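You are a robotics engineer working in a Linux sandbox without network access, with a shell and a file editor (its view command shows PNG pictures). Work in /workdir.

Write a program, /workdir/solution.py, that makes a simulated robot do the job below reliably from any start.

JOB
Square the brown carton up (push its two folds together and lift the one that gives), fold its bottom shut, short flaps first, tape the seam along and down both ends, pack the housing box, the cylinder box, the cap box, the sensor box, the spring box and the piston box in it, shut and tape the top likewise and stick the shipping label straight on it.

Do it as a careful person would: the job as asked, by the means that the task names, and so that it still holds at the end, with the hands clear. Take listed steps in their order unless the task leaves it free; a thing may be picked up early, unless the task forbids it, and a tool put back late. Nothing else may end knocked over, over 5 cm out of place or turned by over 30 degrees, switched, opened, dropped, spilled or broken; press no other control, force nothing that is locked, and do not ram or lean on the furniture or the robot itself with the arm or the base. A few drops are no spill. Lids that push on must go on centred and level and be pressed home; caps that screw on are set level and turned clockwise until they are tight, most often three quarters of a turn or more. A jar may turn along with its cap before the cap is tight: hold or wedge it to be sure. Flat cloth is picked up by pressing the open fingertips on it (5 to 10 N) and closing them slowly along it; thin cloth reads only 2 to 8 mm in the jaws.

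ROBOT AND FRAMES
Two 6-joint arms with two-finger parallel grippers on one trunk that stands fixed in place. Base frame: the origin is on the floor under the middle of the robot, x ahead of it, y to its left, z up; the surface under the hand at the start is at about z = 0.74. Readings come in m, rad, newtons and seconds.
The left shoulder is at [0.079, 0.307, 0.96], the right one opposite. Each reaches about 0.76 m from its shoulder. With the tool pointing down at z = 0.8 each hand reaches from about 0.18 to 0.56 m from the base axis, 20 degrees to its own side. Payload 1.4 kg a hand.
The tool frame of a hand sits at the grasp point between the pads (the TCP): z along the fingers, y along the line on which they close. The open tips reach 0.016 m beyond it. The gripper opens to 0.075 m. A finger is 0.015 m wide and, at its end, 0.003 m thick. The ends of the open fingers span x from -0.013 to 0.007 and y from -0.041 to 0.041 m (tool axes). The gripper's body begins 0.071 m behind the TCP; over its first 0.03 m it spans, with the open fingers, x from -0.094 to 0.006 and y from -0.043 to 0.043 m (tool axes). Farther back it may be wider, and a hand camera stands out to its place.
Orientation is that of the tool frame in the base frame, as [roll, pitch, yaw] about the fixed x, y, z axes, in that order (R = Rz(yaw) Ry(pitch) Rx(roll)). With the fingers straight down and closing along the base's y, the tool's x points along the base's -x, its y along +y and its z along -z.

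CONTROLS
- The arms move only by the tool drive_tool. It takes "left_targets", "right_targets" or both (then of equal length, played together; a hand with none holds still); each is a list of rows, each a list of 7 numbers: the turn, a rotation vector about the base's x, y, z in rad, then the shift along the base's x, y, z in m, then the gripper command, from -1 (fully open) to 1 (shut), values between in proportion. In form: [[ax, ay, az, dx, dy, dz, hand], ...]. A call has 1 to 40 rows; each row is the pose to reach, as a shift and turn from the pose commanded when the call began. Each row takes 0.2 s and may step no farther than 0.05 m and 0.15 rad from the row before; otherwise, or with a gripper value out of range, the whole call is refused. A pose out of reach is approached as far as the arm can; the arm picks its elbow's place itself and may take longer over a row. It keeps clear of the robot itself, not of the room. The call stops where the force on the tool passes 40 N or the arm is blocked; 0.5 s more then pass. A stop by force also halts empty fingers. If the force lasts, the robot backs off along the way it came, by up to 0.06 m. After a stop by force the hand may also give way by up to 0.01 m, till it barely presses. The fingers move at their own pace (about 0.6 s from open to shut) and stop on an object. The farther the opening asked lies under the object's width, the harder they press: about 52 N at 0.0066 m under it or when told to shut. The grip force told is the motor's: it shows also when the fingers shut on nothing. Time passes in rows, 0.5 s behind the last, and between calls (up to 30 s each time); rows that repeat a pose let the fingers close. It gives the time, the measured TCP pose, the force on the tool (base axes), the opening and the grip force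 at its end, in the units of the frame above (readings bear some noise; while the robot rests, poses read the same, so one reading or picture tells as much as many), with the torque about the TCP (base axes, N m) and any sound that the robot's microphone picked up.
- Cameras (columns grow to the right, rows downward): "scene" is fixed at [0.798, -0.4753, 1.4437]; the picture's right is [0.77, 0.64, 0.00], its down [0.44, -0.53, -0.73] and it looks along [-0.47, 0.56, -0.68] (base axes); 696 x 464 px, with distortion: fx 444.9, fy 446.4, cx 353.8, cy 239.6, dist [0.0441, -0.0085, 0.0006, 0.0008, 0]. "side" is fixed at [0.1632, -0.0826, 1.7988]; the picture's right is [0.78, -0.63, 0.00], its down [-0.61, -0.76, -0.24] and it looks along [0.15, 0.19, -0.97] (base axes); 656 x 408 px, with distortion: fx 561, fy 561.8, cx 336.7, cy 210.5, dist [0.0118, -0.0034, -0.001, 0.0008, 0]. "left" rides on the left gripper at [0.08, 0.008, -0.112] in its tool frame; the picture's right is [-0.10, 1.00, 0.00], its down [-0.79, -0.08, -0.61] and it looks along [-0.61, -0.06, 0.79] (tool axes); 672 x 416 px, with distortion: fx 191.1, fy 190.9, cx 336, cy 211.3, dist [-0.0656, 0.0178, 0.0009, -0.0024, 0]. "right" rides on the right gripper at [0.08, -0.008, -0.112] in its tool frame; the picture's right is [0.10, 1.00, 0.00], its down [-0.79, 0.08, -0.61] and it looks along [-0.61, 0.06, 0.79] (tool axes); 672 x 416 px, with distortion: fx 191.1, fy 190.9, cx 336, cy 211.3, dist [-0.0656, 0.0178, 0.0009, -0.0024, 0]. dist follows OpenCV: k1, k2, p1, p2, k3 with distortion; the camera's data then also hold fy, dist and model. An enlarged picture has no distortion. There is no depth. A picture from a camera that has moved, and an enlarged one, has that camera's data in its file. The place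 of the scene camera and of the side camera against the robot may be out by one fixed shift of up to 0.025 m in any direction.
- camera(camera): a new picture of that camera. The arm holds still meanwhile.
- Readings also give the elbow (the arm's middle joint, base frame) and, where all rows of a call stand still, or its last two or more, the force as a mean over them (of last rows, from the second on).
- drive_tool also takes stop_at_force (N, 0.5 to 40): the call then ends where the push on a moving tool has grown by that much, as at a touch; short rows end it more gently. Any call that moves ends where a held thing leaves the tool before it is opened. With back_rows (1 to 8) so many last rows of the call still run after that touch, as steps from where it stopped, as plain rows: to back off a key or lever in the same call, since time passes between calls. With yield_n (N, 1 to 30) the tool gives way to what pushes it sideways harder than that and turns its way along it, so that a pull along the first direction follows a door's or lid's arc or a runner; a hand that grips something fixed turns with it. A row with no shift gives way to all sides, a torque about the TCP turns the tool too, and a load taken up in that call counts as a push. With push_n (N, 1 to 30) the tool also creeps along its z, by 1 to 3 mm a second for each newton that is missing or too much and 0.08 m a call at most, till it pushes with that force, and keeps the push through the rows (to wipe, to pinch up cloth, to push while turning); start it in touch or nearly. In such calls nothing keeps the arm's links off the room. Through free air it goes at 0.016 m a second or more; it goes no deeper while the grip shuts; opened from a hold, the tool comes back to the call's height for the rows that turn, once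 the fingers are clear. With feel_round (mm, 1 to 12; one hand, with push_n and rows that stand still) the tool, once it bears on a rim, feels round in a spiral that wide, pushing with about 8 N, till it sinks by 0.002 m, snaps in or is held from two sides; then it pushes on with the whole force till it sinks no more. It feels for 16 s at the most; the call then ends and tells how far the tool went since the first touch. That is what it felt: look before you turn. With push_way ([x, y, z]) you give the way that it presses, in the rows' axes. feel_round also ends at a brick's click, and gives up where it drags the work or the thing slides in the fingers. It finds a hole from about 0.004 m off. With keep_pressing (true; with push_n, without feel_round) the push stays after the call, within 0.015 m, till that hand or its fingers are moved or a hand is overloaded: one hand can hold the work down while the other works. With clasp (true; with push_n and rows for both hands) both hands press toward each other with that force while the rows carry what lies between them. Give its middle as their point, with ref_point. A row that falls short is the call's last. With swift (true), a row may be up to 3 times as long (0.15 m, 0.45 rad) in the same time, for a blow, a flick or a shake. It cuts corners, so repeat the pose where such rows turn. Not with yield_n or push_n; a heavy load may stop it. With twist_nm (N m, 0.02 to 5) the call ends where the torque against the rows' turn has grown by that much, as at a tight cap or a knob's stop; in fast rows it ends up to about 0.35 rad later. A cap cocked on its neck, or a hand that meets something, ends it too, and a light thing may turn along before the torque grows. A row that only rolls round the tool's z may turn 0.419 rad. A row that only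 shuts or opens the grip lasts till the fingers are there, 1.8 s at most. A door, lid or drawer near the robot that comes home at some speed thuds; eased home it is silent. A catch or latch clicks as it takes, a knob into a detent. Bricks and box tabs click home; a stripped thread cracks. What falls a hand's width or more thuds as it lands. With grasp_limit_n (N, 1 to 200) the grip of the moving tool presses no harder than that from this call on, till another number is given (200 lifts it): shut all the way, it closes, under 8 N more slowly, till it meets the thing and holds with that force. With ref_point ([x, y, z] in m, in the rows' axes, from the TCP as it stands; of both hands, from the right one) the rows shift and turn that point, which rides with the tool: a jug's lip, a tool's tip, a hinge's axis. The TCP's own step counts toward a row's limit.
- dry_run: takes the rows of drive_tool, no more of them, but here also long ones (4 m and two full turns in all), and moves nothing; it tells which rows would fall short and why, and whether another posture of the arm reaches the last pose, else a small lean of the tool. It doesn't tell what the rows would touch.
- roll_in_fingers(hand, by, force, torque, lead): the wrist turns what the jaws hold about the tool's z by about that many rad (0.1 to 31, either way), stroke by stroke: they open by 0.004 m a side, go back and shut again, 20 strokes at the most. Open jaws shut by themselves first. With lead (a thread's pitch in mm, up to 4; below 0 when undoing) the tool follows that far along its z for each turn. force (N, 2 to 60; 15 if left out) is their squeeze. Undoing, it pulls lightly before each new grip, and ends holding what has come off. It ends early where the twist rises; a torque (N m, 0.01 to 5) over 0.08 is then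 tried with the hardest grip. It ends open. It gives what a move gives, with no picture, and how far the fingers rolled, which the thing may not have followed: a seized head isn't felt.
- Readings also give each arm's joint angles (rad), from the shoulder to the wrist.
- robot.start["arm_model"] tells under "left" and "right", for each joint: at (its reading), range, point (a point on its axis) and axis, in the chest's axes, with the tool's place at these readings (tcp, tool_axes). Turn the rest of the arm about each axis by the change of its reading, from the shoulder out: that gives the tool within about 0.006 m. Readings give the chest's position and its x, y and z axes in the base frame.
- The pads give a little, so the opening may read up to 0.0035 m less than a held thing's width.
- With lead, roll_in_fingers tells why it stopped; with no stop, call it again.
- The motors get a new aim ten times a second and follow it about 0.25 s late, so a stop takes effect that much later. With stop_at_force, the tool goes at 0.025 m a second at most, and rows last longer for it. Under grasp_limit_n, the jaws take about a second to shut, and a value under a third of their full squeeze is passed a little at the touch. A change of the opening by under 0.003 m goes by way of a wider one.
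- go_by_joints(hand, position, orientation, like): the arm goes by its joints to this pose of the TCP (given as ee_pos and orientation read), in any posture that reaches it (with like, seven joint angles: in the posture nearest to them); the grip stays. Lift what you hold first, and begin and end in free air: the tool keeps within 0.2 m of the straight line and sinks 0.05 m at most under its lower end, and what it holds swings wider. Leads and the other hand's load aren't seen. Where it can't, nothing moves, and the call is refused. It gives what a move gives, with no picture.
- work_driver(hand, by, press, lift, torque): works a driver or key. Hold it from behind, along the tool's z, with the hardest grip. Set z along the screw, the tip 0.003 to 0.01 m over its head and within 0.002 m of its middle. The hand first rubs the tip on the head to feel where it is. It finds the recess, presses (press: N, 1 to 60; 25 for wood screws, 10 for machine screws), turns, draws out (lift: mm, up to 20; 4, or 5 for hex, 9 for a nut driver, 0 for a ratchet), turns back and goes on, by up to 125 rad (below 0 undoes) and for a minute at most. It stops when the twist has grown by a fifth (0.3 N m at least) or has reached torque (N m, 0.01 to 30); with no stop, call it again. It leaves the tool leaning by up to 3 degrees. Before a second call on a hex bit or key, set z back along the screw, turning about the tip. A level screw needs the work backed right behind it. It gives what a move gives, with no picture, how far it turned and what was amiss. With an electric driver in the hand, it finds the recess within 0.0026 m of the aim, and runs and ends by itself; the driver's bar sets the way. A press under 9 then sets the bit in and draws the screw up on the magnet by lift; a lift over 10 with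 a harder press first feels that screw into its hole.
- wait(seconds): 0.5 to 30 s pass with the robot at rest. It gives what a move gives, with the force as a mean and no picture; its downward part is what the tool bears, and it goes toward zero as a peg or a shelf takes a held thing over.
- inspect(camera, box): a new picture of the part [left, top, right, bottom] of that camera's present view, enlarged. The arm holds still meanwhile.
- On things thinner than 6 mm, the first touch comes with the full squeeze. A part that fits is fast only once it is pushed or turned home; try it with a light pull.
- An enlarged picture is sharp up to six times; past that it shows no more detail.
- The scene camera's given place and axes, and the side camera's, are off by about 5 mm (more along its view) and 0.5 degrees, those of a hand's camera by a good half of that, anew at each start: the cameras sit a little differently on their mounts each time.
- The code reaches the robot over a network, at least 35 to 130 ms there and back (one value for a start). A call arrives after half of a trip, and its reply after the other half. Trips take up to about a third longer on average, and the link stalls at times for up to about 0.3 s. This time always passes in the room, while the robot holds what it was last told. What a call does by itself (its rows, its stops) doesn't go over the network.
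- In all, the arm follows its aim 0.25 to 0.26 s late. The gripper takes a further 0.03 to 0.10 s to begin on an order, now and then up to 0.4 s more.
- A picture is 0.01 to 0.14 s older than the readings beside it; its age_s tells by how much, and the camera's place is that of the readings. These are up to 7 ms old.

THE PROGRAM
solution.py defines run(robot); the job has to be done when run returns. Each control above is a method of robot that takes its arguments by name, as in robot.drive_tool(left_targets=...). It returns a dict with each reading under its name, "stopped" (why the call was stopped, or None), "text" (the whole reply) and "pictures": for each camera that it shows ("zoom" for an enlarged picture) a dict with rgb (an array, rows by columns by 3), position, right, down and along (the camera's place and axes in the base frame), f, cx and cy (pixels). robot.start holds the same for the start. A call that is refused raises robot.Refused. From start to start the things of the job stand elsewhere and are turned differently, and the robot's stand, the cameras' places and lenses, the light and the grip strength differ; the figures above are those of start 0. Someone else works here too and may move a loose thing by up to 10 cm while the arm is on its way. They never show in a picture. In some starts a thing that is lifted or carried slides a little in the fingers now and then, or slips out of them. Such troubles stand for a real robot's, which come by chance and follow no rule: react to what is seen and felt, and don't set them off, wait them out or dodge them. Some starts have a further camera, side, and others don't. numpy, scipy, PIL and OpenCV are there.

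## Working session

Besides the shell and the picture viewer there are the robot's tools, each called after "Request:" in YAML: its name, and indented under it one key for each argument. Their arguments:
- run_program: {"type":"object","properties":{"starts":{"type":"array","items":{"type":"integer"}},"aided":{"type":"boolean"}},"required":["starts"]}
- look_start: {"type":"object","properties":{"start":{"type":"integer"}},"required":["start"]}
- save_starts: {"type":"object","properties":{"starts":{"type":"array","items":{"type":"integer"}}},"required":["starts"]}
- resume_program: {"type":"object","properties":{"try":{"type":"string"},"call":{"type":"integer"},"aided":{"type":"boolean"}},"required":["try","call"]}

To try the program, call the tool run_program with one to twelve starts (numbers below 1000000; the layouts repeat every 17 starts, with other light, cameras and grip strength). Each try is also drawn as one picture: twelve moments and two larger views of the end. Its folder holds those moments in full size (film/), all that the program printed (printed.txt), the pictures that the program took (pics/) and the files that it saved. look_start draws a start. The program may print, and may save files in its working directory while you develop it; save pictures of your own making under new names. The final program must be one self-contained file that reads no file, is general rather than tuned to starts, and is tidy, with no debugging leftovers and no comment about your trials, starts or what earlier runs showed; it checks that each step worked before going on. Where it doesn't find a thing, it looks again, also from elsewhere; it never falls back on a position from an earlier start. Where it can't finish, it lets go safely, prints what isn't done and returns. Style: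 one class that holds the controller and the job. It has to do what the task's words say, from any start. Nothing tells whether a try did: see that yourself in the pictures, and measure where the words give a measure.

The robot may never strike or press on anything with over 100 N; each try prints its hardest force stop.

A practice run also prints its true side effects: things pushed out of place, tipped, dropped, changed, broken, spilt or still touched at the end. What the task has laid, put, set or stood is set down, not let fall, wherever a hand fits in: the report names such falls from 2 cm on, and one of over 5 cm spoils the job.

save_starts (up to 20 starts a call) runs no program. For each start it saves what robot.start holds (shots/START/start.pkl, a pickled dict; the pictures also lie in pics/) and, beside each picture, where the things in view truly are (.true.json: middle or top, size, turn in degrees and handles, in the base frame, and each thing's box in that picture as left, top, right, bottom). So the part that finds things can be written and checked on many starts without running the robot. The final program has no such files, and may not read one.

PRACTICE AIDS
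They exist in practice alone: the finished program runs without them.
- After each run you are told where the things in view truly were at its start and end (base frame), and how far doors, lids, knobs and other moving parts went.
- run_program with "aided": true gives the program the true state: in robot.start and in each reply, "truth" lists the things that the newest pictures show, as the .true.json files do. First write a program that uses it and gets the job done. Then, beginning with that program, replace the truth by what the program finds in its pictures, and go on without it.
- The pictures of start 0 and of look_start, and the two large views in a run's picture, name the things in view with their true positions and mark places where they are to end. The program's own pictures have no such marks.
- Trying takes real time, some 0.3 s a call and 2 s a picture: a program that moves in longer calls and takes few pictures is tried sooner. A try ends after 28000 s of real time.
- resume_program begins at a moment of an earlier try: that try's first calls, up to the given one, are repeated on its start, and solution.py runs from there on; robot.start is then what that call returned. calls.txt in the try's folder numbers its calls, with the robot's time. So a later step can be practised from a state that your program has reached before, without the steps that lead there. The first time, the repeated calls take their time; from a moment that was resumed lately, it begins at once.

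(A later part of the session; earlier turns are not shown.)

```bash
cd /workdir; cat src/h_carton.py src/i_job.py
```

```text
    # ------------------------------------------------------------ working on the carton

    def refind(self, views, model, guess, spread, screens, widely):
        """Fits a model that begins with x, y and yaw, seeking it round about if need be: numbers and share."""
        found = [fit(views, model, guess, spread, screens=screens)[::2]]
        middle = np.mean([part.pos for part in model(guess)], 0)
        for view in best_views(views, middle, 0.15, 2) if widely and found[0][1] < 0.72 else ():
            for _, *place in search([view], lambda *site: model(np.r_[site, guess[3:]]), guess[:2], 0.14,
                                    guess[2] + np.arange(-48, 49, 8), screens, 0.01)[:3]:
                found.append(fit(views, model, np.r_[place, guess[3:]], spread, screens=screens)[::2])
        return max(found, key=lambda result: result[1])

    def fit_carton(self, views, carton, widely):
        def shaped(x):
            return carton._replace(site=x[:3], corner=x[3], upper=x[4:])

        spread = np.r_[PLACE_DOUBT, 0.5 if carton.lower or carton.corner < 5 else 8,
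                       np.where(np.abs(carton.upper) < 10, 2, 12)]
        x, share = self.refind(views, lambda x: shaped(x).parts(), np.r_[carton.site, carton.corner, carton.upper],
                               spread, self.obstacles(["carton", "board"])[1:], widely)
        return shaped(x), share

    def see(self):
        """Looks at the carton with all cameras: it is in one of the states `outcomes`, or as it was."""
        states = self.outcomes = self.outcomes or (self.carton,)
        self.carton = states[0]
        x, y, height = self.carton.centre()
        site, idle = vec(x, y, self.carton.site[2]), [hand for hand in HANDS if not self.busy(hand)]
        self.approach(*at_site(site, self.steps_for(watching(height, site[2], idle), site, ())))
        views = self.watch(states[0].centre(), 0.27) + [self.look(hand) for hand in HANDS]
        for widely in (False, True):
            carton, share = max((self.fit_carton(views, state, widely) for state in states), key=lambda seen: seen[1])
            if share > 0.72:
                break
        if share < 0.5:
            raise RuntimeError("the carton is not as it should be")
        self.carton, self.outcomes = carton, ()
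        for name in ("gun", "board"):
            if name in self.places:
                self.update(name, views)
        return views

    def update(self, name, views, widely=False):
        """Corrects a thing's place by the views; tells whether they show it."""
        place, share = self.refind(views, lambda x: THINGS[name].model(*x), self.places[name], PLACE_DOUBT,
                                   self.obstacles([name, "board"])[1:], widely)
        if share > 0.65:
            self.places[name] = place
        return share > 0.65

    def approach(self, step):
        """Takes the hands to a step, first the one that would be in the other's way."""
        def room(hand):
            other = OTHER[hand]
            return self.clearance(self.body(hand, getattr(step, hand)), self.body(other, self.aims[other]), STAND)

        for hand in sorted(aims_of(step), key=room, reverse=True):
            self.travel(hand, getattr(step, hand))

    def steps_for(self, recipe, site, without=("carton",)):
        plan = self.plan([recipe], site, without)
        if plan.margin < -0.02:
            raise RuntimeError("there is no room to work")
        return plan.steps[0]

    def begin(self, recipe, *changes):
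        """Goes to a recipe's first step, checks from there where the carton is, and gives the steps at that site.

        Each of the `changes` tells how the carton may be after them.
        """
        steps = self.steps_for(recipe, self.carton.site)
        self.park(*set(HANDS) - set(aims_of(steps[0])))
        self.approach(at_site(self.carton.site, steps)[0])
        views = self.watch(self.carton.centre(), 0.27) + [self.look(hand) for hand in aims_of(steps[0])]
        seen, share = self.fit_carton(views, self.carton, False)
        if share < 0.45 or np.linalg.norm(seen.centre() - self.carton.centre()) > 0.015:
            raise RuntimeError("the carton has moved")
        self.carton, self.outcomes = seen, (*(seen._replace(**change) for change in changes), seen)
        return at_site(seen.site, steps)

    def perform(self, recipe, *changes):
        """Goes through a recipe and looks what has come of it."""
        self.move(*self.begin(recipe, *changes))
        self.see()

    def site_for(self, recipes, enough):
        """A better site for these recipes than the carton's own, or None if that has room enough."""
        here = min(self.plan(recipes, self.carton.site).margin,
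                   *self.footing(rim_balls(self.carton), planes(self.obstacles(["carton"])), self.carton.site))
        if here > enough:
            return None
        there = self.plan(recipes, self.carton.site, roaming=self.carton)
        return there.site if there.margin > here + 0.005 else None

    def fingertip(self, hand):
        pos, rot = self.true_pose(hand)
        return pos + rot @ CORNER

    def span(self):
        return np.linalg.norm(self.fingertip("left") - self.fingertip("right"))

    def square_up(self):
        for enough in (0.004, -0.004) if self.carton.corner < 12 else ():
            site = self.site_for([squaring(), hoisting()], enough)
            if site is None:
                break
            self.perform(carrying(pressing(), pressing(), seen_from(self.carton.site, site), 1.8), {"site": site})
        steps = self.begin(squaring(), {"corner": 88}, {"corner": 35})
        touch, push, lift, finish = steps[:3], steps[3:7], steps[7:9], steps[9:]
        self.move(*touch)
        for hand in HANDS:
            self.errors[hand][14] += np.clip(TABLE - self.fingertip(hand)[2], -0.004, 0.004)
        self.move(*push)
        flat = self.span()
        if flat < LENGTH + WIDTH - 0.028:
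            raise RuntimeError("a fingertip slipped off its fold")
        self.move(*lift)
        if not 0.004 < flat - self.span() < 0.04:
            self.move(lift[0], *push[::-1], touch[1])
            raise RuntimeError("the carton did not open")
        self.move(*finish)
        self.see()

    def stand_up(self):
        site = self.plan([tucking(TABLE + RIM, 170), pinching(90), dangling()], TUCKING_SITE,
                         roaming=self.carton._replace(lying=False)).site
        self.perform(carrying(hoisting(self.carton.corner), dangling(), seen_from(self.carton.site, site)),
                     {"site": site, "lying": False})

    def tuck_bottom(self):
        square, tuck = self.carton._replace(corner=90), tucking(TABLE + RIM, 170)
        if max(square.upper) < 12:
            site = self.plan([tuck, pinching(90)], square.site, roaming=square).site
            self.perform(carrying(pinching(self.carton.corner), pinching(92), seen_from(square.site, site)),
                         {"site": site, "corner": 90})
        self.perform(tuck, {"upper": (90, 0, 90, 0)})

    def lay_down(self):
        site = self.carton.site + OFF_MIDDLE * heading(self.carton.site[2] + 90)
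        self.perform(ROLL_DOWN, Carton(site, 90, lower=90)._asdict())

    def turn_upright(self):
        site = self.carton.site - OFF_MIDDLE * heading(self.carton.site[2] + 90)
        self.perform(ROLL_OVER, {"site": site, "lying": False})

    def tow(self, recipes, liked, reserved=()):
        """Drags the standing carton to where these recipes have most room."""
        hold, friction = towing(self.carton.centre()[2]), 0.3 + 0.25 * len(self.done & set(BOXES))
        site = self.plan([*recipes, hold], liked, roaming=self.carton, reserved=reserved).site
        if not alike(site, self.carton.site):
            self.perform(carrying(hold, hold, seen_from(self.carton.site, site), friction), {"site": site})

    def tuck_top(self):
        tuck = tucking(TABLE + FACE, 124)
        self.tow([tuck], TUCKING_SITE)
        self.perform(tuck, *({"upper": (right, 0, left, 0)} for right, left in ((65, 65), (65, 15), (15, 65))))

    # ------------------------------------------------------------ taking things up

    def locate(self, name):
        """Looks all over the table for a thing that is not where it was."""
        place = self.find(name, self.look_round(OVER_MIDDLE + OVER_SIDE), self.haunt(name, True))
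        if place is None:
            raise RuntimeError(f"the {name} is not to be seen")
        self.places[name] = place

    def take(self, name, recipe):
        """Takes up a thing by a recipe in the frame of its place, after a look from just above it."""
        for _ in range(4):
            if name not in self.places:
                self.locate(name)
            place = self.places[name]
            turns = (0, 180) if name in BOXES else (0,)
            plan = min((self.plan([recipe], place + (0, 0, by), [name, "board"]) for by in turns),
                       key=lambda plan: np.linalg.norm(plan.costs))
            self.places[name], steps = plan.site, plan.steps[0]
            self.approach(at_site(plan.site, steps)[0])
            views = self.watch(vec(*place[:2], TABLE), 0.27) + [self.look(hand) for hand in aims_of(steps[0])]
            if not self.update(name, views, True):
                del self.places[name]
            elif alike(self.places[name], plan.site):
                self.update(name, views[-1:])
                self.move(*at_site(self.places[name], steps))
                return self.places.pop(name)
        raise RuntimeError(f"the {name} does not lie still")

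    def true_grasp(self, hand, views, parts, grasp):
        """How a hand truly holds a thing with these parts."""
        pos, rot = self.true_pose(hand)

        def changed(x):
            return grasp[0] + x[:3], from_rotvec(x[3:]) @ grasp[1]

        def model(x):
            axes = rot @ changed(x)[1].T
            return [part._replace(pos=pos - axes @ changed(x)[0], rot=axes) for part in parts]

        x, _, share = fit(views, model, np.zeros(6), (0.008, 0.001, 0.004, 0.015, 0.06, 0.015))
        return changed(x if share > 0.4 else np.zeros(6))

    def gun_grasp(self):
        views = self.watch(self.aims["right"].pos, 0.25) + [self.look("right")]
        return self.true_grasp("right", views, lying_gun(0, 0, 0), GUN_GRASP)

    # ------------------------------------------------------------ sealing

    def seal(self, end):
        """Shuts the long flaps that face up and tapes them."""
        centre = self.carton.centre()[2]
        shutting, *later = {"bottom": (shutting_bottom, ROLL_DOWN, ROLL_OVER),
                            "top": (shutting_top, Recipe(labelling, []))}[end]
        if "gun" not in self.places:
            self.locate("gun")
        if max(self.carton.upper[1::2]) < 12:
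            self.tow([shutting(), taping(centre), *later], TAPING_SITE, [self.room_for_gun()])
        changes = [{"upper": (90, far, 90, near)} for far, near in ((90, 90), (50, 50), (90, 20), (40, 5), (15, 50))]
        if min(self.carton.upper[1::2]) < 72:
            bent = max(self.carton.upper[1], 0)
            self.perform(shutting(bent) if bent < 30 else shutting_again(centre, bent), *changes)
        if min(self.carton.upper[1::2]) < 72:
            raise RuntimeError("the long flaps did not shut")
        self.carton = self.carton._replace(**changes[0])
        self.outcomes = tuple(self.carton._replace(**change) for change in changes[:2])
        place = self.take("gun", Recipe(taking_gun, []))
        self.gun_home = place if self.gun_home is None else self.gun_home
        self.tape()
        self.put_gun_back()
        if not np.nanmin(self.tape_profile(self.see())) > 0.2:
            raise RuntimeError("the tape has a gap")
        self.done.add(end)

    def room_for_gun(self):
        """The space that the carton must leave for the hand that takes the gun."""
        body = self.body("right", at_site(self.places["gun"], taking_gun())[1].right)
        return shadow(np.vstack([body.hand, body.links]) + (0, 0, 0, 0.008), self.carton.centre()[2] + FACE)

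    def tape(self):
        centre, site = self.carton.centre()[2], self.carton.site
        self.travel("right", at_site(site, self.steps_for(taping(centre), site))[0].right)
        above, hold, *steps = at_site(site, self.steps_for(taping(centre, self.gun_grasp()), site))
        if not self.busy("left"):
            self.travel("left", above.left)
            self.move(hold)
        self.move(above._replace(left=None), *steps)

    def tape_profile(self, views):
        """How much yellower the seam is than the card beside it, from the left leg's end to the right one's."""
        top, rot = self.carton.centre() + FACE * Z, turn(Z, self.carton.site[2])
        depths = np.arange(0.014, 0.036, 0.01)
        spots = ([(-END * X - depth * Z, -X) for depth in depths[::-1]]
                 + [(x * X, Z) for x in np.linspace(-0.1, 0.1, 21)] + [(END * X - depth * Z, X) for depth in depths])
        profile = np.full(len(spots), np.nan)
        for index, (spot, normal) in enumerate(spots):
            points = top + (spot + np.outer((-0.008, 0.008, -0.045, 0.045), Y)) @ rot.T
            for view in views:
                pixels, facing = project(view, points), unit(view["pose"][0] - points[0]) @ rot @ normal
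                if facing > 0.25 and sample(view["free"], pixels).min() > 0.9:
                    yellow = sample(view["tone"], pixels) @ (1, -1, 0)
                    profile[index] = np.fmax(profile[index], yellow[:2].min() - yellow[2:].mean())
        return profile

    def put_gun_back(self):
        self.park("left")
        self.approach(at_site(self.gun_home, taking_gun())[-1])
        above, beside, down, low, high = at_site(self.gun_home, taking_gun(self.gun_grasp()))
        self.move(high, low._replace(pace=0.012), down._replace(pace=0.004, hold=1, grips=None))
        self.places["gun"], self.gun_home = self.gun_home, None
        self.move(beside._replace(hold=3), above)

    # ------------------------------------------------------------ packing and labelling

    def pack(self, name):
        if not self.busy("left"):
            if not self.done & set(BOXES) or self.plan([stowing(name)], self.carton.site).margin < -0.01:
                self.tow([stowing(box) for box in BOXES if box not in self.done], PACKING_SITE)
            self.park("right")
            self.take(name, taking_box(name, BOARD_TOP))
        self.approach(at_site(self.carton.site, self.steps_for(stowing(name), self.carton.site))[0])
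        grasp = self.true_grasp("left", [self.look("left")], box_parts(name, 0, 0, 0), box_grasp(name))
        self.move(*self.begin(stowing(name, grasp)))
        self.done.add(name)

    def lay_label(self):
        self.park("left")
        if not self.busy("right"):
            self.places["label"] = self.take("label", Recipe(taking_label, []))
        self.approach(at_site(self.carton.site, self.steps_for(Recipe(labelling, []), self.carton.site))[0])
        views = self.watch(self.carton.centre() + 0.08 * Z, 0.2) + [self.look("right")]
        seen, share = self.fit_carton(views, self.carton, False)
        if share < 0.45 or not alike(seen.site, self.carton.site):
            raise RuntimeError("the carton has moved")
        hanging, _, share = fit(views, lambda x: label_parts(LABEL_SPOT + vec(0.016, 0, x[3]), x[4], *x[:3]),
                                np.r_[self.carton.site, CARTON_TOP + 0.079, 46], (0.01, 0.01, 10, 0.004, 4))
        if share < 0.4:
            raise RuntimeError("the label does not hang in the fingers as it should")
        self.move(*at_site(seen.site, at_site(seen_from(hanging[:3], self.carton.site), labelling()[1:])))
        self.done.add("laid")

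    def press_label(self):
        views, site = self.see(), self.carton.site
        place, share = self.refind(views, lambda x: label_parts(CARTON_TOP * Z, 0, *x),
                                   site + turn(Z, site[2]) @ LABEL_SPOT, PLACE_DOUBT, (), True)
        if share < 0.5:
            raise RuntimeError("the label is not on the carton")
        steps = at_site(place, self.steps_for(dabbing(), place))
        self.park("left")
        self.approach(steps[0])
        self.move(*steps)
        self.done.add("pressed")

    # ------------------------------------------------------------ the job

    def undone(self):
        """The stages that are still to do, by how the carton was last seen: words and action."""
        done, carton = self.done, self.carton or Carton(ZERO)
        turned, long_flaps_bent = carton.lower > 0, max(carton.upper[1::2]) > 12
        return [(words, action) for words, action, finished in (
            ("find the things", self.survey, "survey" in done),
            ("square the carton up", self.square_up, carton.corner > 70 or not carton.lying),
            ("stand it on end", self.stand_up, turned or not carton.lying),
            ("fold the short bottom flaps", self.tuck_bottom, turned or long_flaps_bent or min(carton.upper[::2]) > 80),
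            ("shut and tape the bottom", partial(self.seal, "bottom"), "bottom" in done),
            ("lay the carton down", self.lay_down, turned),
            ("turn it upright", self.turn_upright, turned and not carton.lying),
            *((f"pack the {name} box", partial(self.pack, name), name in done) for name in BOXES),
            ("fold the short top flaps", self.tuck_top, turned and (long_flaps_bent or min(carton.upper[::2]) > 50)),
            ("shut and tape the top", partial(self.seal, "top"), "top" in done),
            ("lay the label on", self.lay_label, "laid" in done),
            ("press the label down", self.press_label, "pressed" in done)) if not finished]

    def let_go(self):
        """Takes the force off both hands and draws them back; they keep only what they carry."""
        eased, back = {}, {}
        for hand, aim in self.aims.items():
            here = Aim(*self.true_pose(hand), aim.opening, load=aim.load)
            if aim.load.name and (self.opening(hand) > 0.012 or aim.load.name == "label"):
                eased[hand], back[hand] = here, shifted(here, np.clip(1.0 - here.pos[2], 0.02, 0.12) * Z)
            else:
                opening = min(self.opening(hand) + 0.008, WIDE) if aim.opening == 0 else aim.opening
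                eased[hand] = here._replace(opening=opening, load=NO_LOAD)
                back[hand] = shifted(eased[hand], 0.015 * Z - 0.05 * here.rot[:, 2])
            if min(self.margins([Step(**{hand: back[hand]})], STAND)) < -0.012:
                back[hand] = eased[hand]
        self.move(Step(**eased, pace=0.01, hold=3), Step(**back, pace=0.01))

    def recover(self):
        """After trouble: frees the hands, puts the gun back and looks at the carton anew."""
        self.let_go()
        if self.aims["right"].load.name == "gun" and self.gun_home is not None:
            self.put_gun_back()
        self.park(*HANDS)
        if "survey" in self.done:
            self.see()

    def attempt(self, action):
        """Tells whether an action went through without trouble."""
        try:
            action()
        except (RuntimeError, self.robot.Refused) as trouble:
            print("Trouble:", trouble)
            return False
        return True

    def work(self):
        tries, sound = Counter(), True
        while sound and (stages := self.undone()) and tries[stages[0][0]] < TRIES:
            words, action = stages[0]
            tries[words] += 1
            sound = any(self.attempt(each) for each in (action, self.recover, self.recover, self.recover))
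        if not sound:
            self.attempt(self.let_go)
        self.attempt(partial(self.park, *HANDS))
        if self.undone():
            print("Not done:", ", ".join(words for words, _ in self.undone()))


def run(robot):
    Packer(robot).work()
```

```bash
cd /workdir; cat src/e_moves.py
```

```text
# ---------------------------------------------------------------- recipes
# In the frame of the carton's site x runs along the carton to the right and y away from the robot.

def leaning(along, away, x):
    """A tool that points down, then by one angle along x and by another away from the robot."""
    return turn(X, away) @ frame(sin(along) * X - cos(along) * Z, x=x)


def watching(height, yaw, hands):
    """Each hand turns its camera to the end of the carton on its own side."""
    def steps(*choice):
        aims = {}
        for hand, (around, above, distance, roll) in zip(hands, np.reshape(choice, (-1, 4))):
            back = SIDE[hand] * cos(above) * heading(around) + sin(above) * Z
            rot = frame(-back, x=Z) @ turn(Z, -SIDE[hand] * roll) @ turn(Y, 10)
            aims[hand] = touching(height * Z + distance * back, rot, WIDE, at=EYE)
        return [Step(**aims)]

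    return Recipe(steps, [choice for hand in hands for choice in (
        (-120, np.clip(-90 - 20 * SIDE[hand] - yaw, -55, 55), 120), (25, 42, 55), (0.3, 0.38, 0.48), (-20, 70, 120))])


def carrying(take, give, shift, friction=0.0):
    """Takes hold as one recipe says, goes to another site and lets go as another says, backwards."""
    def steps(*choice):
        first, last = take.steps(*choice), give.steps(*choice)
        way = first[-1:]
        for share in np.linspace(0, 1, 4 + int(abs(shift[2]) / 15))[1:]:
            aims = {hand: blend(aim, getattr(last[-1], hand), share) for hand, aim in aims_of(first[-1]).items()}
            for hand, aim in aims_of(*at_site(share * shift, [Step(**aims)])).items():
                aims[hand] = aim._replace(force=aim.force + friction * unit(aim.pos - getattr(way[-1], hand).pos))
            way.append(Step(**aims, pace=0.01, hold=2 * int(share)))
        return first + way[1:] + at_site(shift, [later._replace(**aims_of(step), grips=None)
                                                 for step, later in zip(last[::-1], last[-1:] + last[::-1])])

    return Recipe(steps, take.choices)


def pressing():
    """Both hands press on the flat carton, so that it slides along with them."""
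    def steps(*choice):
        def both(height, force, **how):
            return Step(*(touching(vec(x, y, TABLE + height), leaning(along, away, heading(yaw)), 0, -force * Z)
                          for x, y, along, away, yaw in (choice[:5], choice[5:])), **how)

        return [both(0.1, 0), both(0.025, 0), both(0.008, 4, pace=0.005, hold=1)]

    return Recipe(steps, [(-0.08, -0.05, 0.02), (-0.04, 0, 0.04), (-15, 15, 35), (-10, 10, 40), (-150, -90, -30),
                          (0.13, 0.19, 0.23), (-0.04, 0, 0.04), (-35, -15, 15), (-10, 10, 40), (-150, -90, -30)])


def squaring():
    """The shut fingertips push the folds together, level with the creases; the right one lifts its fold over."""
    def steps(aside, spare, *leans):
        def tip(side, x, z, force):
            return touching(vec(x, aside, TABLE + z), leaning(-32 * side, leans[side > 0], -Y - 0.22 * side * X), 0,
                            force, CORNER)

        def left(back=0.0, up=0.0, force=ZERO):
            return tip(-1, -END - back, 0.0025 + up, force)

        def right(angle, radius=0.15, push=0):
            return tip(1, 0.111 + radius * cos(angle), 0.007 + radius * sin(angle), -push * X)

        beside = right(0, 0.152 + spare)
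        return [Step(left(spare, 0.1), shifted(beside, 0.1 * Z)), Step(left(spare, 0.02), shifted(beside, 0.02 * Z)),
                Step(left(spare, -0.003, -5 * Z), shifted(beside, -0.008 * Z, force=-5 * Z), 0.004, 1),
                Step(left(spare, 0.002), beside, 0.004), Step(left(0.002), right(0, 0.155), 0.004, exact=True),
                Step(left(-0.005), right(0, 0.146), 0.004),
                *(Step(left(0, 0, push * X - min(push, 5) * Z), right(angle, 0.15 - angle / 25000, push), 0.008)
                  for angle, push in ((0, 16), (12, 16), (25, 13), (45, 6), (60, 4), (80, 3), (105, 2))),
                Step(left(0.01, 0.05), right(108, 0.145)), Step(left(0.12, 0.2)),
                *(Step(None, right(angle, radius), 0.008, hold) for angle, radius, hold in
                  ((125, 0.143, 0), (148, 0.143, 8), (138, 0.153, 0), (120, 0.158, 0), (100, 0.164, 0),
                   (75, 0.172, 0), (65, 0.21, 0)))]

    return Recipe(steps, [(-0.025, -0.005, 0.02), (0.005, 0.011, 0.012), (2, 7, 35), (2, 7, 35)])


def rolling(depth, height, near, above, middle=0.0):
    """Clasps the ends off centre and lifts, so that the carton tips a quarter turn away from the robot.

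    `depth` and `height` are the carton's half sizes; the clasp is `near` and `above` from its middle.
    """
    def steps(along_left, along_right, lean_left, lean_right):
        def both(point, spare, **how):
            aims = []
            for side, along, lean in ((-1, along_left, lean_left), (1, along_right, lean_right)):
                rot = leaning(-side * along, lean, -Y - 0.42 * side * X)
                aims.append(touching(point + side * (END + 0.002 + spare) * X, rot, 0,
                                     ZERO if spare else -7 * side * X, CORNER))
            return at_site((0, middle, 0), [Step(*aims, **how)])[0]

        start, end = vec(0, -near, TABLE + height + above), vec(0, above, TABLE + depth + near)
        apex = vec(0, above, TABLE + np.hypot(depth + near, height + above) + 0.012)
        return [both(start + 0.11 * Z, 0.04), both(start, 0.025), both(start, 0.003, pace=0.01, exact=True),
                both(start, 0, pace=0.005, hold=1), both(apex, 0, pace=0.005, hold=4), both(end, 0, pace=0.005, hold=3),
                both(end, 0.025, pace=0.01), both(end + 0.06 * Z, 0.05)]

    return Recipe(steps, [(28, 36, 45), (28, 36, 45), (0, 25, 55), (0, 25, 55)])


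OFF_MIDDLE = (RIM - FACE) / 2
ROLL_DOWN = rolling(FLANK, RIM - OFF_MIDDLE, 0.055, 0.05)
ROLL_OVER = rolling(RIM - OFF_MIDDLE, FLANK, 0.009, 0.006, middle=-OFF_MIDDLE)


def pinching(corner):
    """Both hands pinch the upright short flaps of the tube."""
    def steps(*leans):
        def both(height, opening, **how):
            return Step(*(Aim(vec(side * (END - CARD / 2), 0, TABLE + RIM + SHORT_HINGE + FLAP + height),
                              turn(Z, corner - 90) @ leaning(0, lean, -Y), opening)
                          for side, lean in zip((-1, 1), leans)), **how)

        return [both(0.035, 0.04), both(-0.013, 0.04, pace=0.015), both(-0.013, 0, hold=4, grips=CARD),
                both(-0.009, 0)]

    return Recipe(steps, [(0, 15, 45), (0, 15, 45)])


TUCKING_SITE = vec(0.39, 0, -75)


def tucking(centre, deepest):
    """The open fingertips bend both short flaps inward, far past level, because they spring back."""
    def on_flap(side, lean, angle, force, up):
        inward, radius = -side * X, np.interp(angle, (30, 110, 150), (0.062, 0.04, 0.05))
        normal = sin(angle) * Z - cos(angle) * inward
        point = (vec(side * (END - CARD / 2), 0, centre + SHORT_HINGE + up)
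                 + radius * (sin(angle) * inward + cos(angle) * Z) + CARD / 2 * normal)
        rot = leaning(-side * np.interp(angle, (110, 150, 175), (35, 22, 4)), lean, -inward)
        return touching(point, rot, 0.05, -force * normal, CORNER)

    def steps(*leans):
        def both(angle, force=0, up=0.0, **how):
            return Step(*(on_flap(side, lean, angle, force, up) for side, lean in zip((-1, 1), leans)), **how)

        angles = np.linspace(10, deepest, 9)
        return [both(-25, up=0.04), both(-20), *(both(angle, 4, pace=0.008) for angle in angles),
                both(deepest, 4, hold=7), *(both(angle, pace=0.015) for angle in angles[-2:2:-2]), both(40, up=0.05)]

    return Recipe(steps, [(-5, 3, 9), (-5, 3, 9)])


def on_far_flap(centre, x, along, angle=0, opening=0, up=0.0, force=ZERO, torque=ZERO):
    """The left hand at the rim of the far long flap, which is folded by this angle."""
    hinge, rot = vec(x, FLANK - CARD / 2, centre + LONG_HINGE), leaning(along, angle, -X)
    pos = hinge + turn(X, angle) @ ((0.06 + up) * Z)
    return Aim(pos, rot, opening, force, rot.T @ (hinge - pos), torque)


def towing(centre, bent=0):
    """The left hand pinches the far flap, which stands bent by this angle."""
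    def steps(x, along):
        pinch = partial(on_far_flap, centre, x, along, bent)
        return [Step(pinch(0.04, 0.05)), Step(pinch(0.04), pace=0.015), Step(pinch(), hold=4, grips=CARD)]

    return Recipe(steps, [(-0.08, -0.02, 0.04), (-20, 10, 50)])


TUBE_WEIGHT = 1.5
HOIST_CHOICES = [(-0.04, -0.01, 0.01), (-20, 15, 50), (18, 28, 40)]


def hoisting(corner=88):
    """A finger lifts the upper near flap of the lying tube till it lines up with the hand, which then pinches it."""
    def steps(x, along, first):
        def at(tilt, opening=0, above=0.0, back=0.0, by=ZERO):
            rim = vec(WIDTH * cos(corner), 0.015 - back - 2 * RIM, 1.5 * CARD + WIDTH * sin(corner) + above)
            return Aim(vec(x, RIM, TABLE) + turn(X, -tilt) @ rim + by, leaning(along, 90 - max(tilt, first), -X),
                       opening, TUBE_WEIGHT * by.any() * Z)

        astride = at(0, 0.05, 0.002, -0.002)
        return [Step(shifted(astride, turn(X, -first) @ (-0.06 * Y))), Step(astride, pace=0.012, exact=True),
                Step(at(first / 2, 0.034, 0.01), pace=0.008), Step(at(first, 0.014, 0.004), pace=0.008),
                Step(at(first), hold=4, grips=CARD), Step(at(first + 6, by=0.01 * Z), pace=0.008),
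                Step(at(62, by=vec(0, -0.125, 0.022)), pace=0.008, grips=CARD)]

    return Recipe(steps, HOIST_CHOICES)


def dangling():
    """The left hand holds the upright tube by its far flap, just clear of the table."""
    def steps(x, along, _):
        *way, pinch = towing(TABLE + RIM).steps(x, along)
        return [*way, pinch, Step(shifted(pinch.left, 0.022 * Z, force=TUBE_WEIGHT * Z), pace=0.005, hold=2)]

    return Recipe(steps, HOIST_CHOICES)


HOLD_CHOICES = [(-0.085, -0.07, -0.055), (25, 38, 55)]


def holding_down(centre, x, along, force, angle=90, tilt=0, opening=0.05):
    """The left hand's open fingertips on the far flap, and on both long flaps once they are shut."""
    normal = sin(angle) * Z + cos(angle) * Y
    point = (vec(x + 0.008, FLANK - CARD / 2, centre + LONG_HINGE + 0.003 * (1 - tilt / 62))
             + np.interp(angle, (65, 90), (0.055, 0.05)) * (cos(angle) * Z - sin(angle) * Y) + CARD * normal)
    aim = touching(point, leaning(along, tilt, -X), opening, -force * normal, CORNER + opening / 2 * Y)
    return aim._replace(at=CORNER) if force > 12 else aim


NEAR_CHOICES = [(-0.02, -0.005, 0.04), (-45, -25, 0), (20, 30, 50), (-130, -90, -30)]


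def on_near_flap(centre, x, along, away, yaw, angle, force=0, up=0.0):
    """The right hand's shut fingertips on the outside of the near long flap."""
    normal = sin(angle) * Z - cos(angle) * Y
    point = (vec(x, CARD / 2 - FLANK, centre + LONG_HINGE + up) + 0.007 * normal
             + np.interp(angle, (40, 90), (0.062, 0.052)) * (sin(angle) * Y + cos(angle) * Z))
    return touching(point, leaning(along, away, heading(yaw)), 0, -force * normal)


def folding_near(near, backing):
    """Steps in which the right hand folds the near flap; `backing` gives the left hand's aim against a level push."""
    return [Step(backing(force * cos(angle)), near(angle, force), 0.01)
            for angle, force in ((0, 2), (20, 9), (45, 8.5), (70, 9), (90, 10))]


def shutting_bottom(bent=0):
    """The left hand folds the far flap part of the way and backs the tube, while the right one folds the near flap."""
    def steps(x, along, right_x, *right):
        def far(angle, backing=0.0):
            return on_far_flap(TABLE + RIM, x, along, angle, force=vec(0, -0.8 * backing, -6),
                               torque=vec(0.3 + angle / 400, 0, 0.8 * backing * (x - right_x)))

        near, down = partial(on_near_flap, TABLE + RIM, right_x, *right), partial(holding_down, TABLE + RIM, x, along)
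        above, *pinch = towing(TABLE + RIM, bent).steps(x, along)
        return [above._replace(right=near(-25, 0, 0.03)), *pinch, Step(far(15), near(-20)), Step(far(26)),
                *folding_near(near, partial(far, 26)), Step(far(45), near(90, 12), 0.01), Step(far(62), pace=0.01),
                *(Step(down(10, *how), pace=0.01)
                  for how in ((62, 55, 0.015), (64, 40, 0.03), (68, 20, 0.045), (75,), (90,))),
                Step(down(18), pace=0.01, hold=2), Step(right=near(90), pace=0.01), Step(right=near(0, 0, 0.04))]

    return Recipe(steps, HOLD_CHOICES + NEAR_CHOICES)


def pressing_shut(centre, along, near):
    """Steps that fold the near flap while the left hand presses on the far one, and leave that hand on both."""
    down = partial(holding_down, centre, -0.072, along)
    back = down(19, 90, -14, 0.012)
    return [Step(back, pace=0.01, hold=1),
            *folding_near(near, lambda push: back._replace(force=back.force - 0.4 * push * Y)),
            Step(down(10, 90, -14), near(90, 12), 0.008), Step(down(18), pace=0.01, hold=2),
            Step(right=near(90), pace=0.01), Step(right=near(0, 0, 0.04))]


def shutting_top(bent=0):
    """Shuts the far flap and then the near one over the packed carton's short flaps, which spring up.

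    Till the far flap holds them, the sloping edge of the right hand's fingers lies level on the rims of both.
    """
    def steps(along, hold_along, bridge_away, *right):
        def far(angle):
            return pinch(angle, force=-3 * Z, torque=(0.3 + angle / 400) * X)

        def bridge(height, force=0):
            aim = touching(vec(-0.055, -0.024, TABLE + FACE + SHORT_HINGE + height), leaning(-37, bridge_away, -X), 0,
                           -force * Z, TIP - 0.008 * X)
            return aim._replace(at=vec(-0.05, 0, -0.017))

        def down(force, angle=90, tilt=0, opening=0.05):
            x, lean = (np.interp(tilt, (-14, 35), ends) for ends in ((-0.076, -0.092), (hold_along, along)))
            return holding_down(TABLE + FACE, x, lean, force, angle, tilt, opening)

        near, pinch = partial(on_near_flap, TABLE + FACE, *right), partial(on_far_flap, TABLE + FACE, -0.096, along)
        return [Step(pinch(bent, 0.04, 0.045), bridge(0.1)), Step(pinch(bent, 0.04), pace=0.015),
                Step(pinch(bent), hold=4, grips=CARD), Step(right=bridge(0.04), pace=0.015),
                Step(right=bridge(-0.006, 6), pace=0.006, hold=1), Step(far(15)), Step(far(40), hold=1),
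                Step(right=bridge(0.1), pace=0.012), Step(right=near(-25, 0, 0.045)), Step(far(53), near(-20)),
                Step(far(74), near(0), 0.01, 1),
                *(Step(down(*how), near(0, 2), 0.008) for how in (
                    (8, 73, 60, 0.011), (8, 73, 35, 0.018), (10, 77, 15, 0.026), (12, 90, -14, 0.03))),
                *pressing_shut(TABLE + FACE, hold_along, near)]

    return Recipe(steps, [(66, 70, 76), (15, 28, 45), (-5, 3, 10)] + NEAR_CHOICES)


def shutting_again(centre, bent):
    """Presses down long flaps that have sprung back, the far one to this angle."""
    def steps(along, *right):
        far, near = partial(holding_down, centre, -0.072, along, tilt=-14, opening=0.012), partial(on_near_flap, centre, *right)
        return [Step(shifted(far(0, 15), 0.02 * Z), near(-25, 0, 0.03)), Step(far(0, bent - 15), near(-20), 0.015),
                *(Step(far(force, angle), near(0, 2), 0.008) for force, angle in np.linspace((3, bent), (12, 90), 4)),
                *pressing_shut(centre, along, near)]

    return Recipe(steps, [(15, 30, 55)] + NEAR_CHOICES)


# A grasp is the pose of the tool in the frame of what it holds.
GUN_GRASP = vec(-0.045, -0.0175, -0.003), leaning(30, 0, X)
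GUN_LOAD = Load("gun", np.array([
    *((x, -0.0175, 0, 0.016) for x in (-0.135, -0.11, -0.085)), (0.12, -0.038, 0, 0.028),
    *((*vec(0.035, 0.0095, 0) + 0.028 * heading(angle), 0.028) for angle in range(0, 360, 60))]), 4.3, 0.01 * X)


def holding(load, grasp, point, rot, at=ZERO, force=ZERO):
    """The aim that gives a held thing this turn and brings its point `at` to the given point."""
    pos, back = -grasp[1].T @ grasp[0], grasp[1].T
    return touching(point, rot @ grasp[1], 0, force, pos + back @ at,
                    load=load._replace(balls=placed(load.balls, pos, back), centre=pos + back @ load.centre))


def taking(hand, held, width, opening):
    """Steps that take up a thing of this width; `held` is the aim that holds it where it lies."""
    empty = held._replace(load=NO_LOAD, opening=opening)
    return [Step(**{hand: aim}, **how) for aim, how in (
        (shifted(empty, 0.07 * Z), {}), (empty, {"pace": 0.012, "hold": 1}),
        (empty._replace(opening=0), {"hold": 4, "grips": width}), (shifted(held, 0.006 * Z), {"pace": 0.005}),
        (shifted(held, 0.07 * Z), {"pace": 0.015, "grips": width}))]


def taking_gun(grasp=GUN_GRASP):
    return taking("right", holding(GUN_LOAD, grasp, (TABLE + GUN_HEIGHT) * Z, np.eye(3)), 0.022, 0.06)


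TAPING_SITE = vec(0.45, -0.05, -37)


def taping(centre, grasp=GUN_GRASP):
    """Rolls tape up the right end, along the seam and down the left end, and cuts it off.

    The left hand holds the flaps till the tape does, and then backs the carton from beside the seam.
    """
    def roll(x, z, tilt, along=0, up=0, **how):
        aim = holding(GUN_LOAD, grasp, vec(x, -0.002, centre + FACE + z), turn(Y, tilt) @ turn(X, 90), ROLLER,
                      vec(along, 0, up))
        return Step(right=aim, **{"pace": 0.006, **how})

    def steps(x, along, back_x, back_along, back_away, back_yaw):
        hold, out, radius = holding_down(centre, x, along, 18), END + ROLLER_RADIUS, ROLLER_RADIUS
        back = touching(vec(back_x, 0.058, centre + FACE + 0.002), leaning(back_along, back_away, heading(back_yaw)),
                        0, -15 * Z)
        against = back._replace(force=back.force - 3 * X)
        return [roll(out + 0.03, 0.03, 80, left=shifted(hold, 0.04 * Z)), Step(hold, pace=0.01),
                roll(out + 0.018, -0.052, 88, pace=0.02, exact=True),
                roll(out, -0.052, 88, -4.5, hold=2), roll(out, -0.017, 88, -4, 0.5, exact=True),
                roll(out, -0.008, 88, -1.2, 0.5), roll(out - 0.003, 0.013, 88, -1, 0.5),
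                roll(END - 0.005, radius + 0.005, 88, -0.5, hold=1), roll(END - 0.012, radius, 88, -0.5, -5),
                roll(0.035, radius, 78, -0.5, -7, exact=True),
                Step(shifted(hold, ZERO), pace=0.01), Step(shifted(hold, vec(-0.02, 0.02, 0.04), opening=0)),
                Step(shifted(back, 0.03 * Z)), Step(back, pace=0.01),
                roll(-0.04, radius, 60, -0.5, -7), roll(0.02 - END, radius, 44, -0.5, -6),
                roll(0.004 - END, radius, 41, 0, -2.5), roll(-out - 0.003, 0.004, 39, 0, -0.5),
                roll(-out - 0.005, -0.015, 37), roll(-out, -0.012, 37, 3, -0.5, exact=True),
                roll(-out, -0.012, 37, 8, -0.5, left=against, exact=True),
                roll(-out, -0.055, 37, 8, -0.5), roll(-out, -0.054, 62, 4, -1),
                roll(-out - 0.025, -0.05, 62, left=back), roll(-out - 0.025, 0.05, 62, pace=0.015),
                Step(shifted(back, 0.04 * Z), pace=0.015)]

    return Recipe(steps, HOLD_CHOICES + [(-0.06, 0, 0.03), (-10, 15, 45), (-60, -42, -20), (120, 180, 240)])


# Where each box goes in the carton: its middle, what it stands on, the grasp's place along it and the tool's lean.
Slot = namedtuple("Slot", "x y above grasp along")
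SLOTS = {"housing": Slot(0.055, 0.03, 0, -0.037, 8), "cylinder": Slot(0.055, -0.03, 0, -0.037, 8),
         "cap": Slot(-0.036, -0.03, 0, 0.035, 0), "sensor": Slot(-0.032, 0.03, 0, 0.031, 0),
         "spring": Slot(0.004, -0.03, 0.036, 0.005, 4), "piston": Slot(0.004, 0.03, 0.03, 0.005, 4)}
CARTON_FLOOR = TABLE + 0.008
PACKING_SITE = vec(0.41, 0.0, -40)


def box_load(name):
    length, width, height = BOXES[name][1]
    return Load(name, np.array([(x * (length / 2 - 0.012), y * (width / 2 - 0.012), 0.014, 0.014)
                                for x in (-1, 0, 1) for y in (-1, 1)]), 0.8, height / 2 * Z)


def box_grasp(name, lean=0):
    aim = touching(vec(SLOTS[name].grasp, 0, BOXES[name][1][2] - 0.014), leaning(SLOTS[name].along, lean, -X))
    return aim.pos, aim.rot


def taking_box(name, foot):
    """Takes up a box, in the frame of its place."""
    def steps(lean):
        width = BOXES[name][1][1]
        return taking("left", holding(box_load(name), box_grasp(name, lean), foot * Z, np.eye(3)), width, width + 0.02)

    return Recipe(steps, [(-25, 0, 25)])


def stowing(name, grasp=None):
    """Lowers a box into the carton between the upright flaps, and sets it down in its slot."""
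    slot, opening = SLOTS[name], BOXES[name][1][1] + 0.006

    def steps(tilt):
        def at(x, y, z, along=0, force=0):
            rot, point = turn(X, 8 * y / 0.03) @ turn(Y, -along), vec(x, y, z)
            return holding(box_load(name), grasp or box_grasp(name), point, rot, slot.grasp * X, -force * Z)

        x, foot, back = slot.x + slot.grasp, CARTON_FLOOR + slot.above + 0.003, 0.014 * (slot.x < 0)
        way = [at(x, 0, TABLE + FACE + RIM + 0.018 + (0.044 + slot.grasp) * sin(tilt), tilt),
               at(x, 0.3 * slot.y, CARTON_FLOOR + 0.09, 0.3 * tilt), at(x - back, slot.y, CARTON_FLOOR + 0.05),
               at(x - back, slot.y, foot + 0.022), at(x, slot.y, foot + 0.018)]
        down = at(x, slot.y, foot, force=1.5)
        return [*(Step(aim, pace=0.012) for aim in way), Step(down, pace=0.006, hold=1),
                Step(shifted(down, 0.001 * Z, opening=opening, load=NO_LOAD), hold=3),
                *(Step(aim._replace(opening=opening, load=NO_LOAD), pace=0.015) for aim in way[::-1])]

    return Recipe(steps, [(0, 15, 35)])


LABEL_LOAD = Load("label", np.array([(x, 0, z, 0.02) for x in (-0.025, 0.025) for z in (0.05, 0.1)]), 0, ZERO)
LABEL_SPOT = vec(0, -0.032, 0)
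CARTON_TOP = TABLE + 2 * FACE


def on_label(middle, back=0.0, up=0.0, opening=0, load=NO_LOAD):
    """The right hand at the free end of a label that lies with its middle at this point."""
    return touching(middle + vec(-0.043 - back, 0, up), turn(Y, 35) @ frame(X, x=-Y), opening, load=load)


def taking_label():
    """Pinches the end that sticks out of the feeder and peels the label off."""
    at = partial(on_label, (TABLE + FEEDER_HEIGHT) * Z)
    return [Step(right=at(0.05, 0.06, 0.035)), Step(right=at(0.025, 0.01, 0.035), pace=0.015),
            Step(right=at(0, -0.001, 0.035), pace=0.005, exact=True), Step(right=at(0, 0.002), hold=4),
            Step(right=at(0.01, 0.02), pace=0.005), Step(right=at(0.04, 0.11, load=LABEL_LOAD), pace=0.01)]


def labelling():
    """Lays the label on the near long flap, its hanging end first, and draws the fingers out from under it."""
    at = partial(on_label, LABEL_SPOT + CARTON_TOP * Z)
    return [Step(right=at(-0.03, 0.11, load=LABEL_LOAD)), Step(right=at(-0.03, 0.085), pace=0.01, exact=True),
            *(Step(right=at(0.1 * cos(angle) - 0.1, 0.1 * sin(angle)), pace=0.005) for angle in (45, 30, 18, 6)),
            Step(right=at(0, 0.008, 0.012), hold=3), Step(right=at(0.028, 0.007, 0.012), pace=0.003),
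            Step(right=at(0.04, 0.06, 0.012))]


def dabbing():
    """The fingertips press the label down spot by spot, in the frame of its place."""
    def steps(along):
        def at(x, opening, up, force=0):
            return touching(vec(x, 0, CARTON_TOP + up), leaning(along, 0, -X), opening, -force * Z)

        return [Step(right=at(-0.045, 0.054, 0.06)), *(
            step for opening, way in ((0.054, 1), (0.018, -1)) for x in np.linspace(-0.046, 0.046, 6)[::way]
            for step in (Step(right=at(x, opening, 0.008)), Step(right=at(x, opening, 0, 8), pace=0.008, hold=2),
                         Step(right=at(x, opening, 0.008), pace=0.012, hold=1))), Step(right=at(-0.045, 0.018, 0.06))]

    return Recipe(steps, [(-25, 0, 25)])
```

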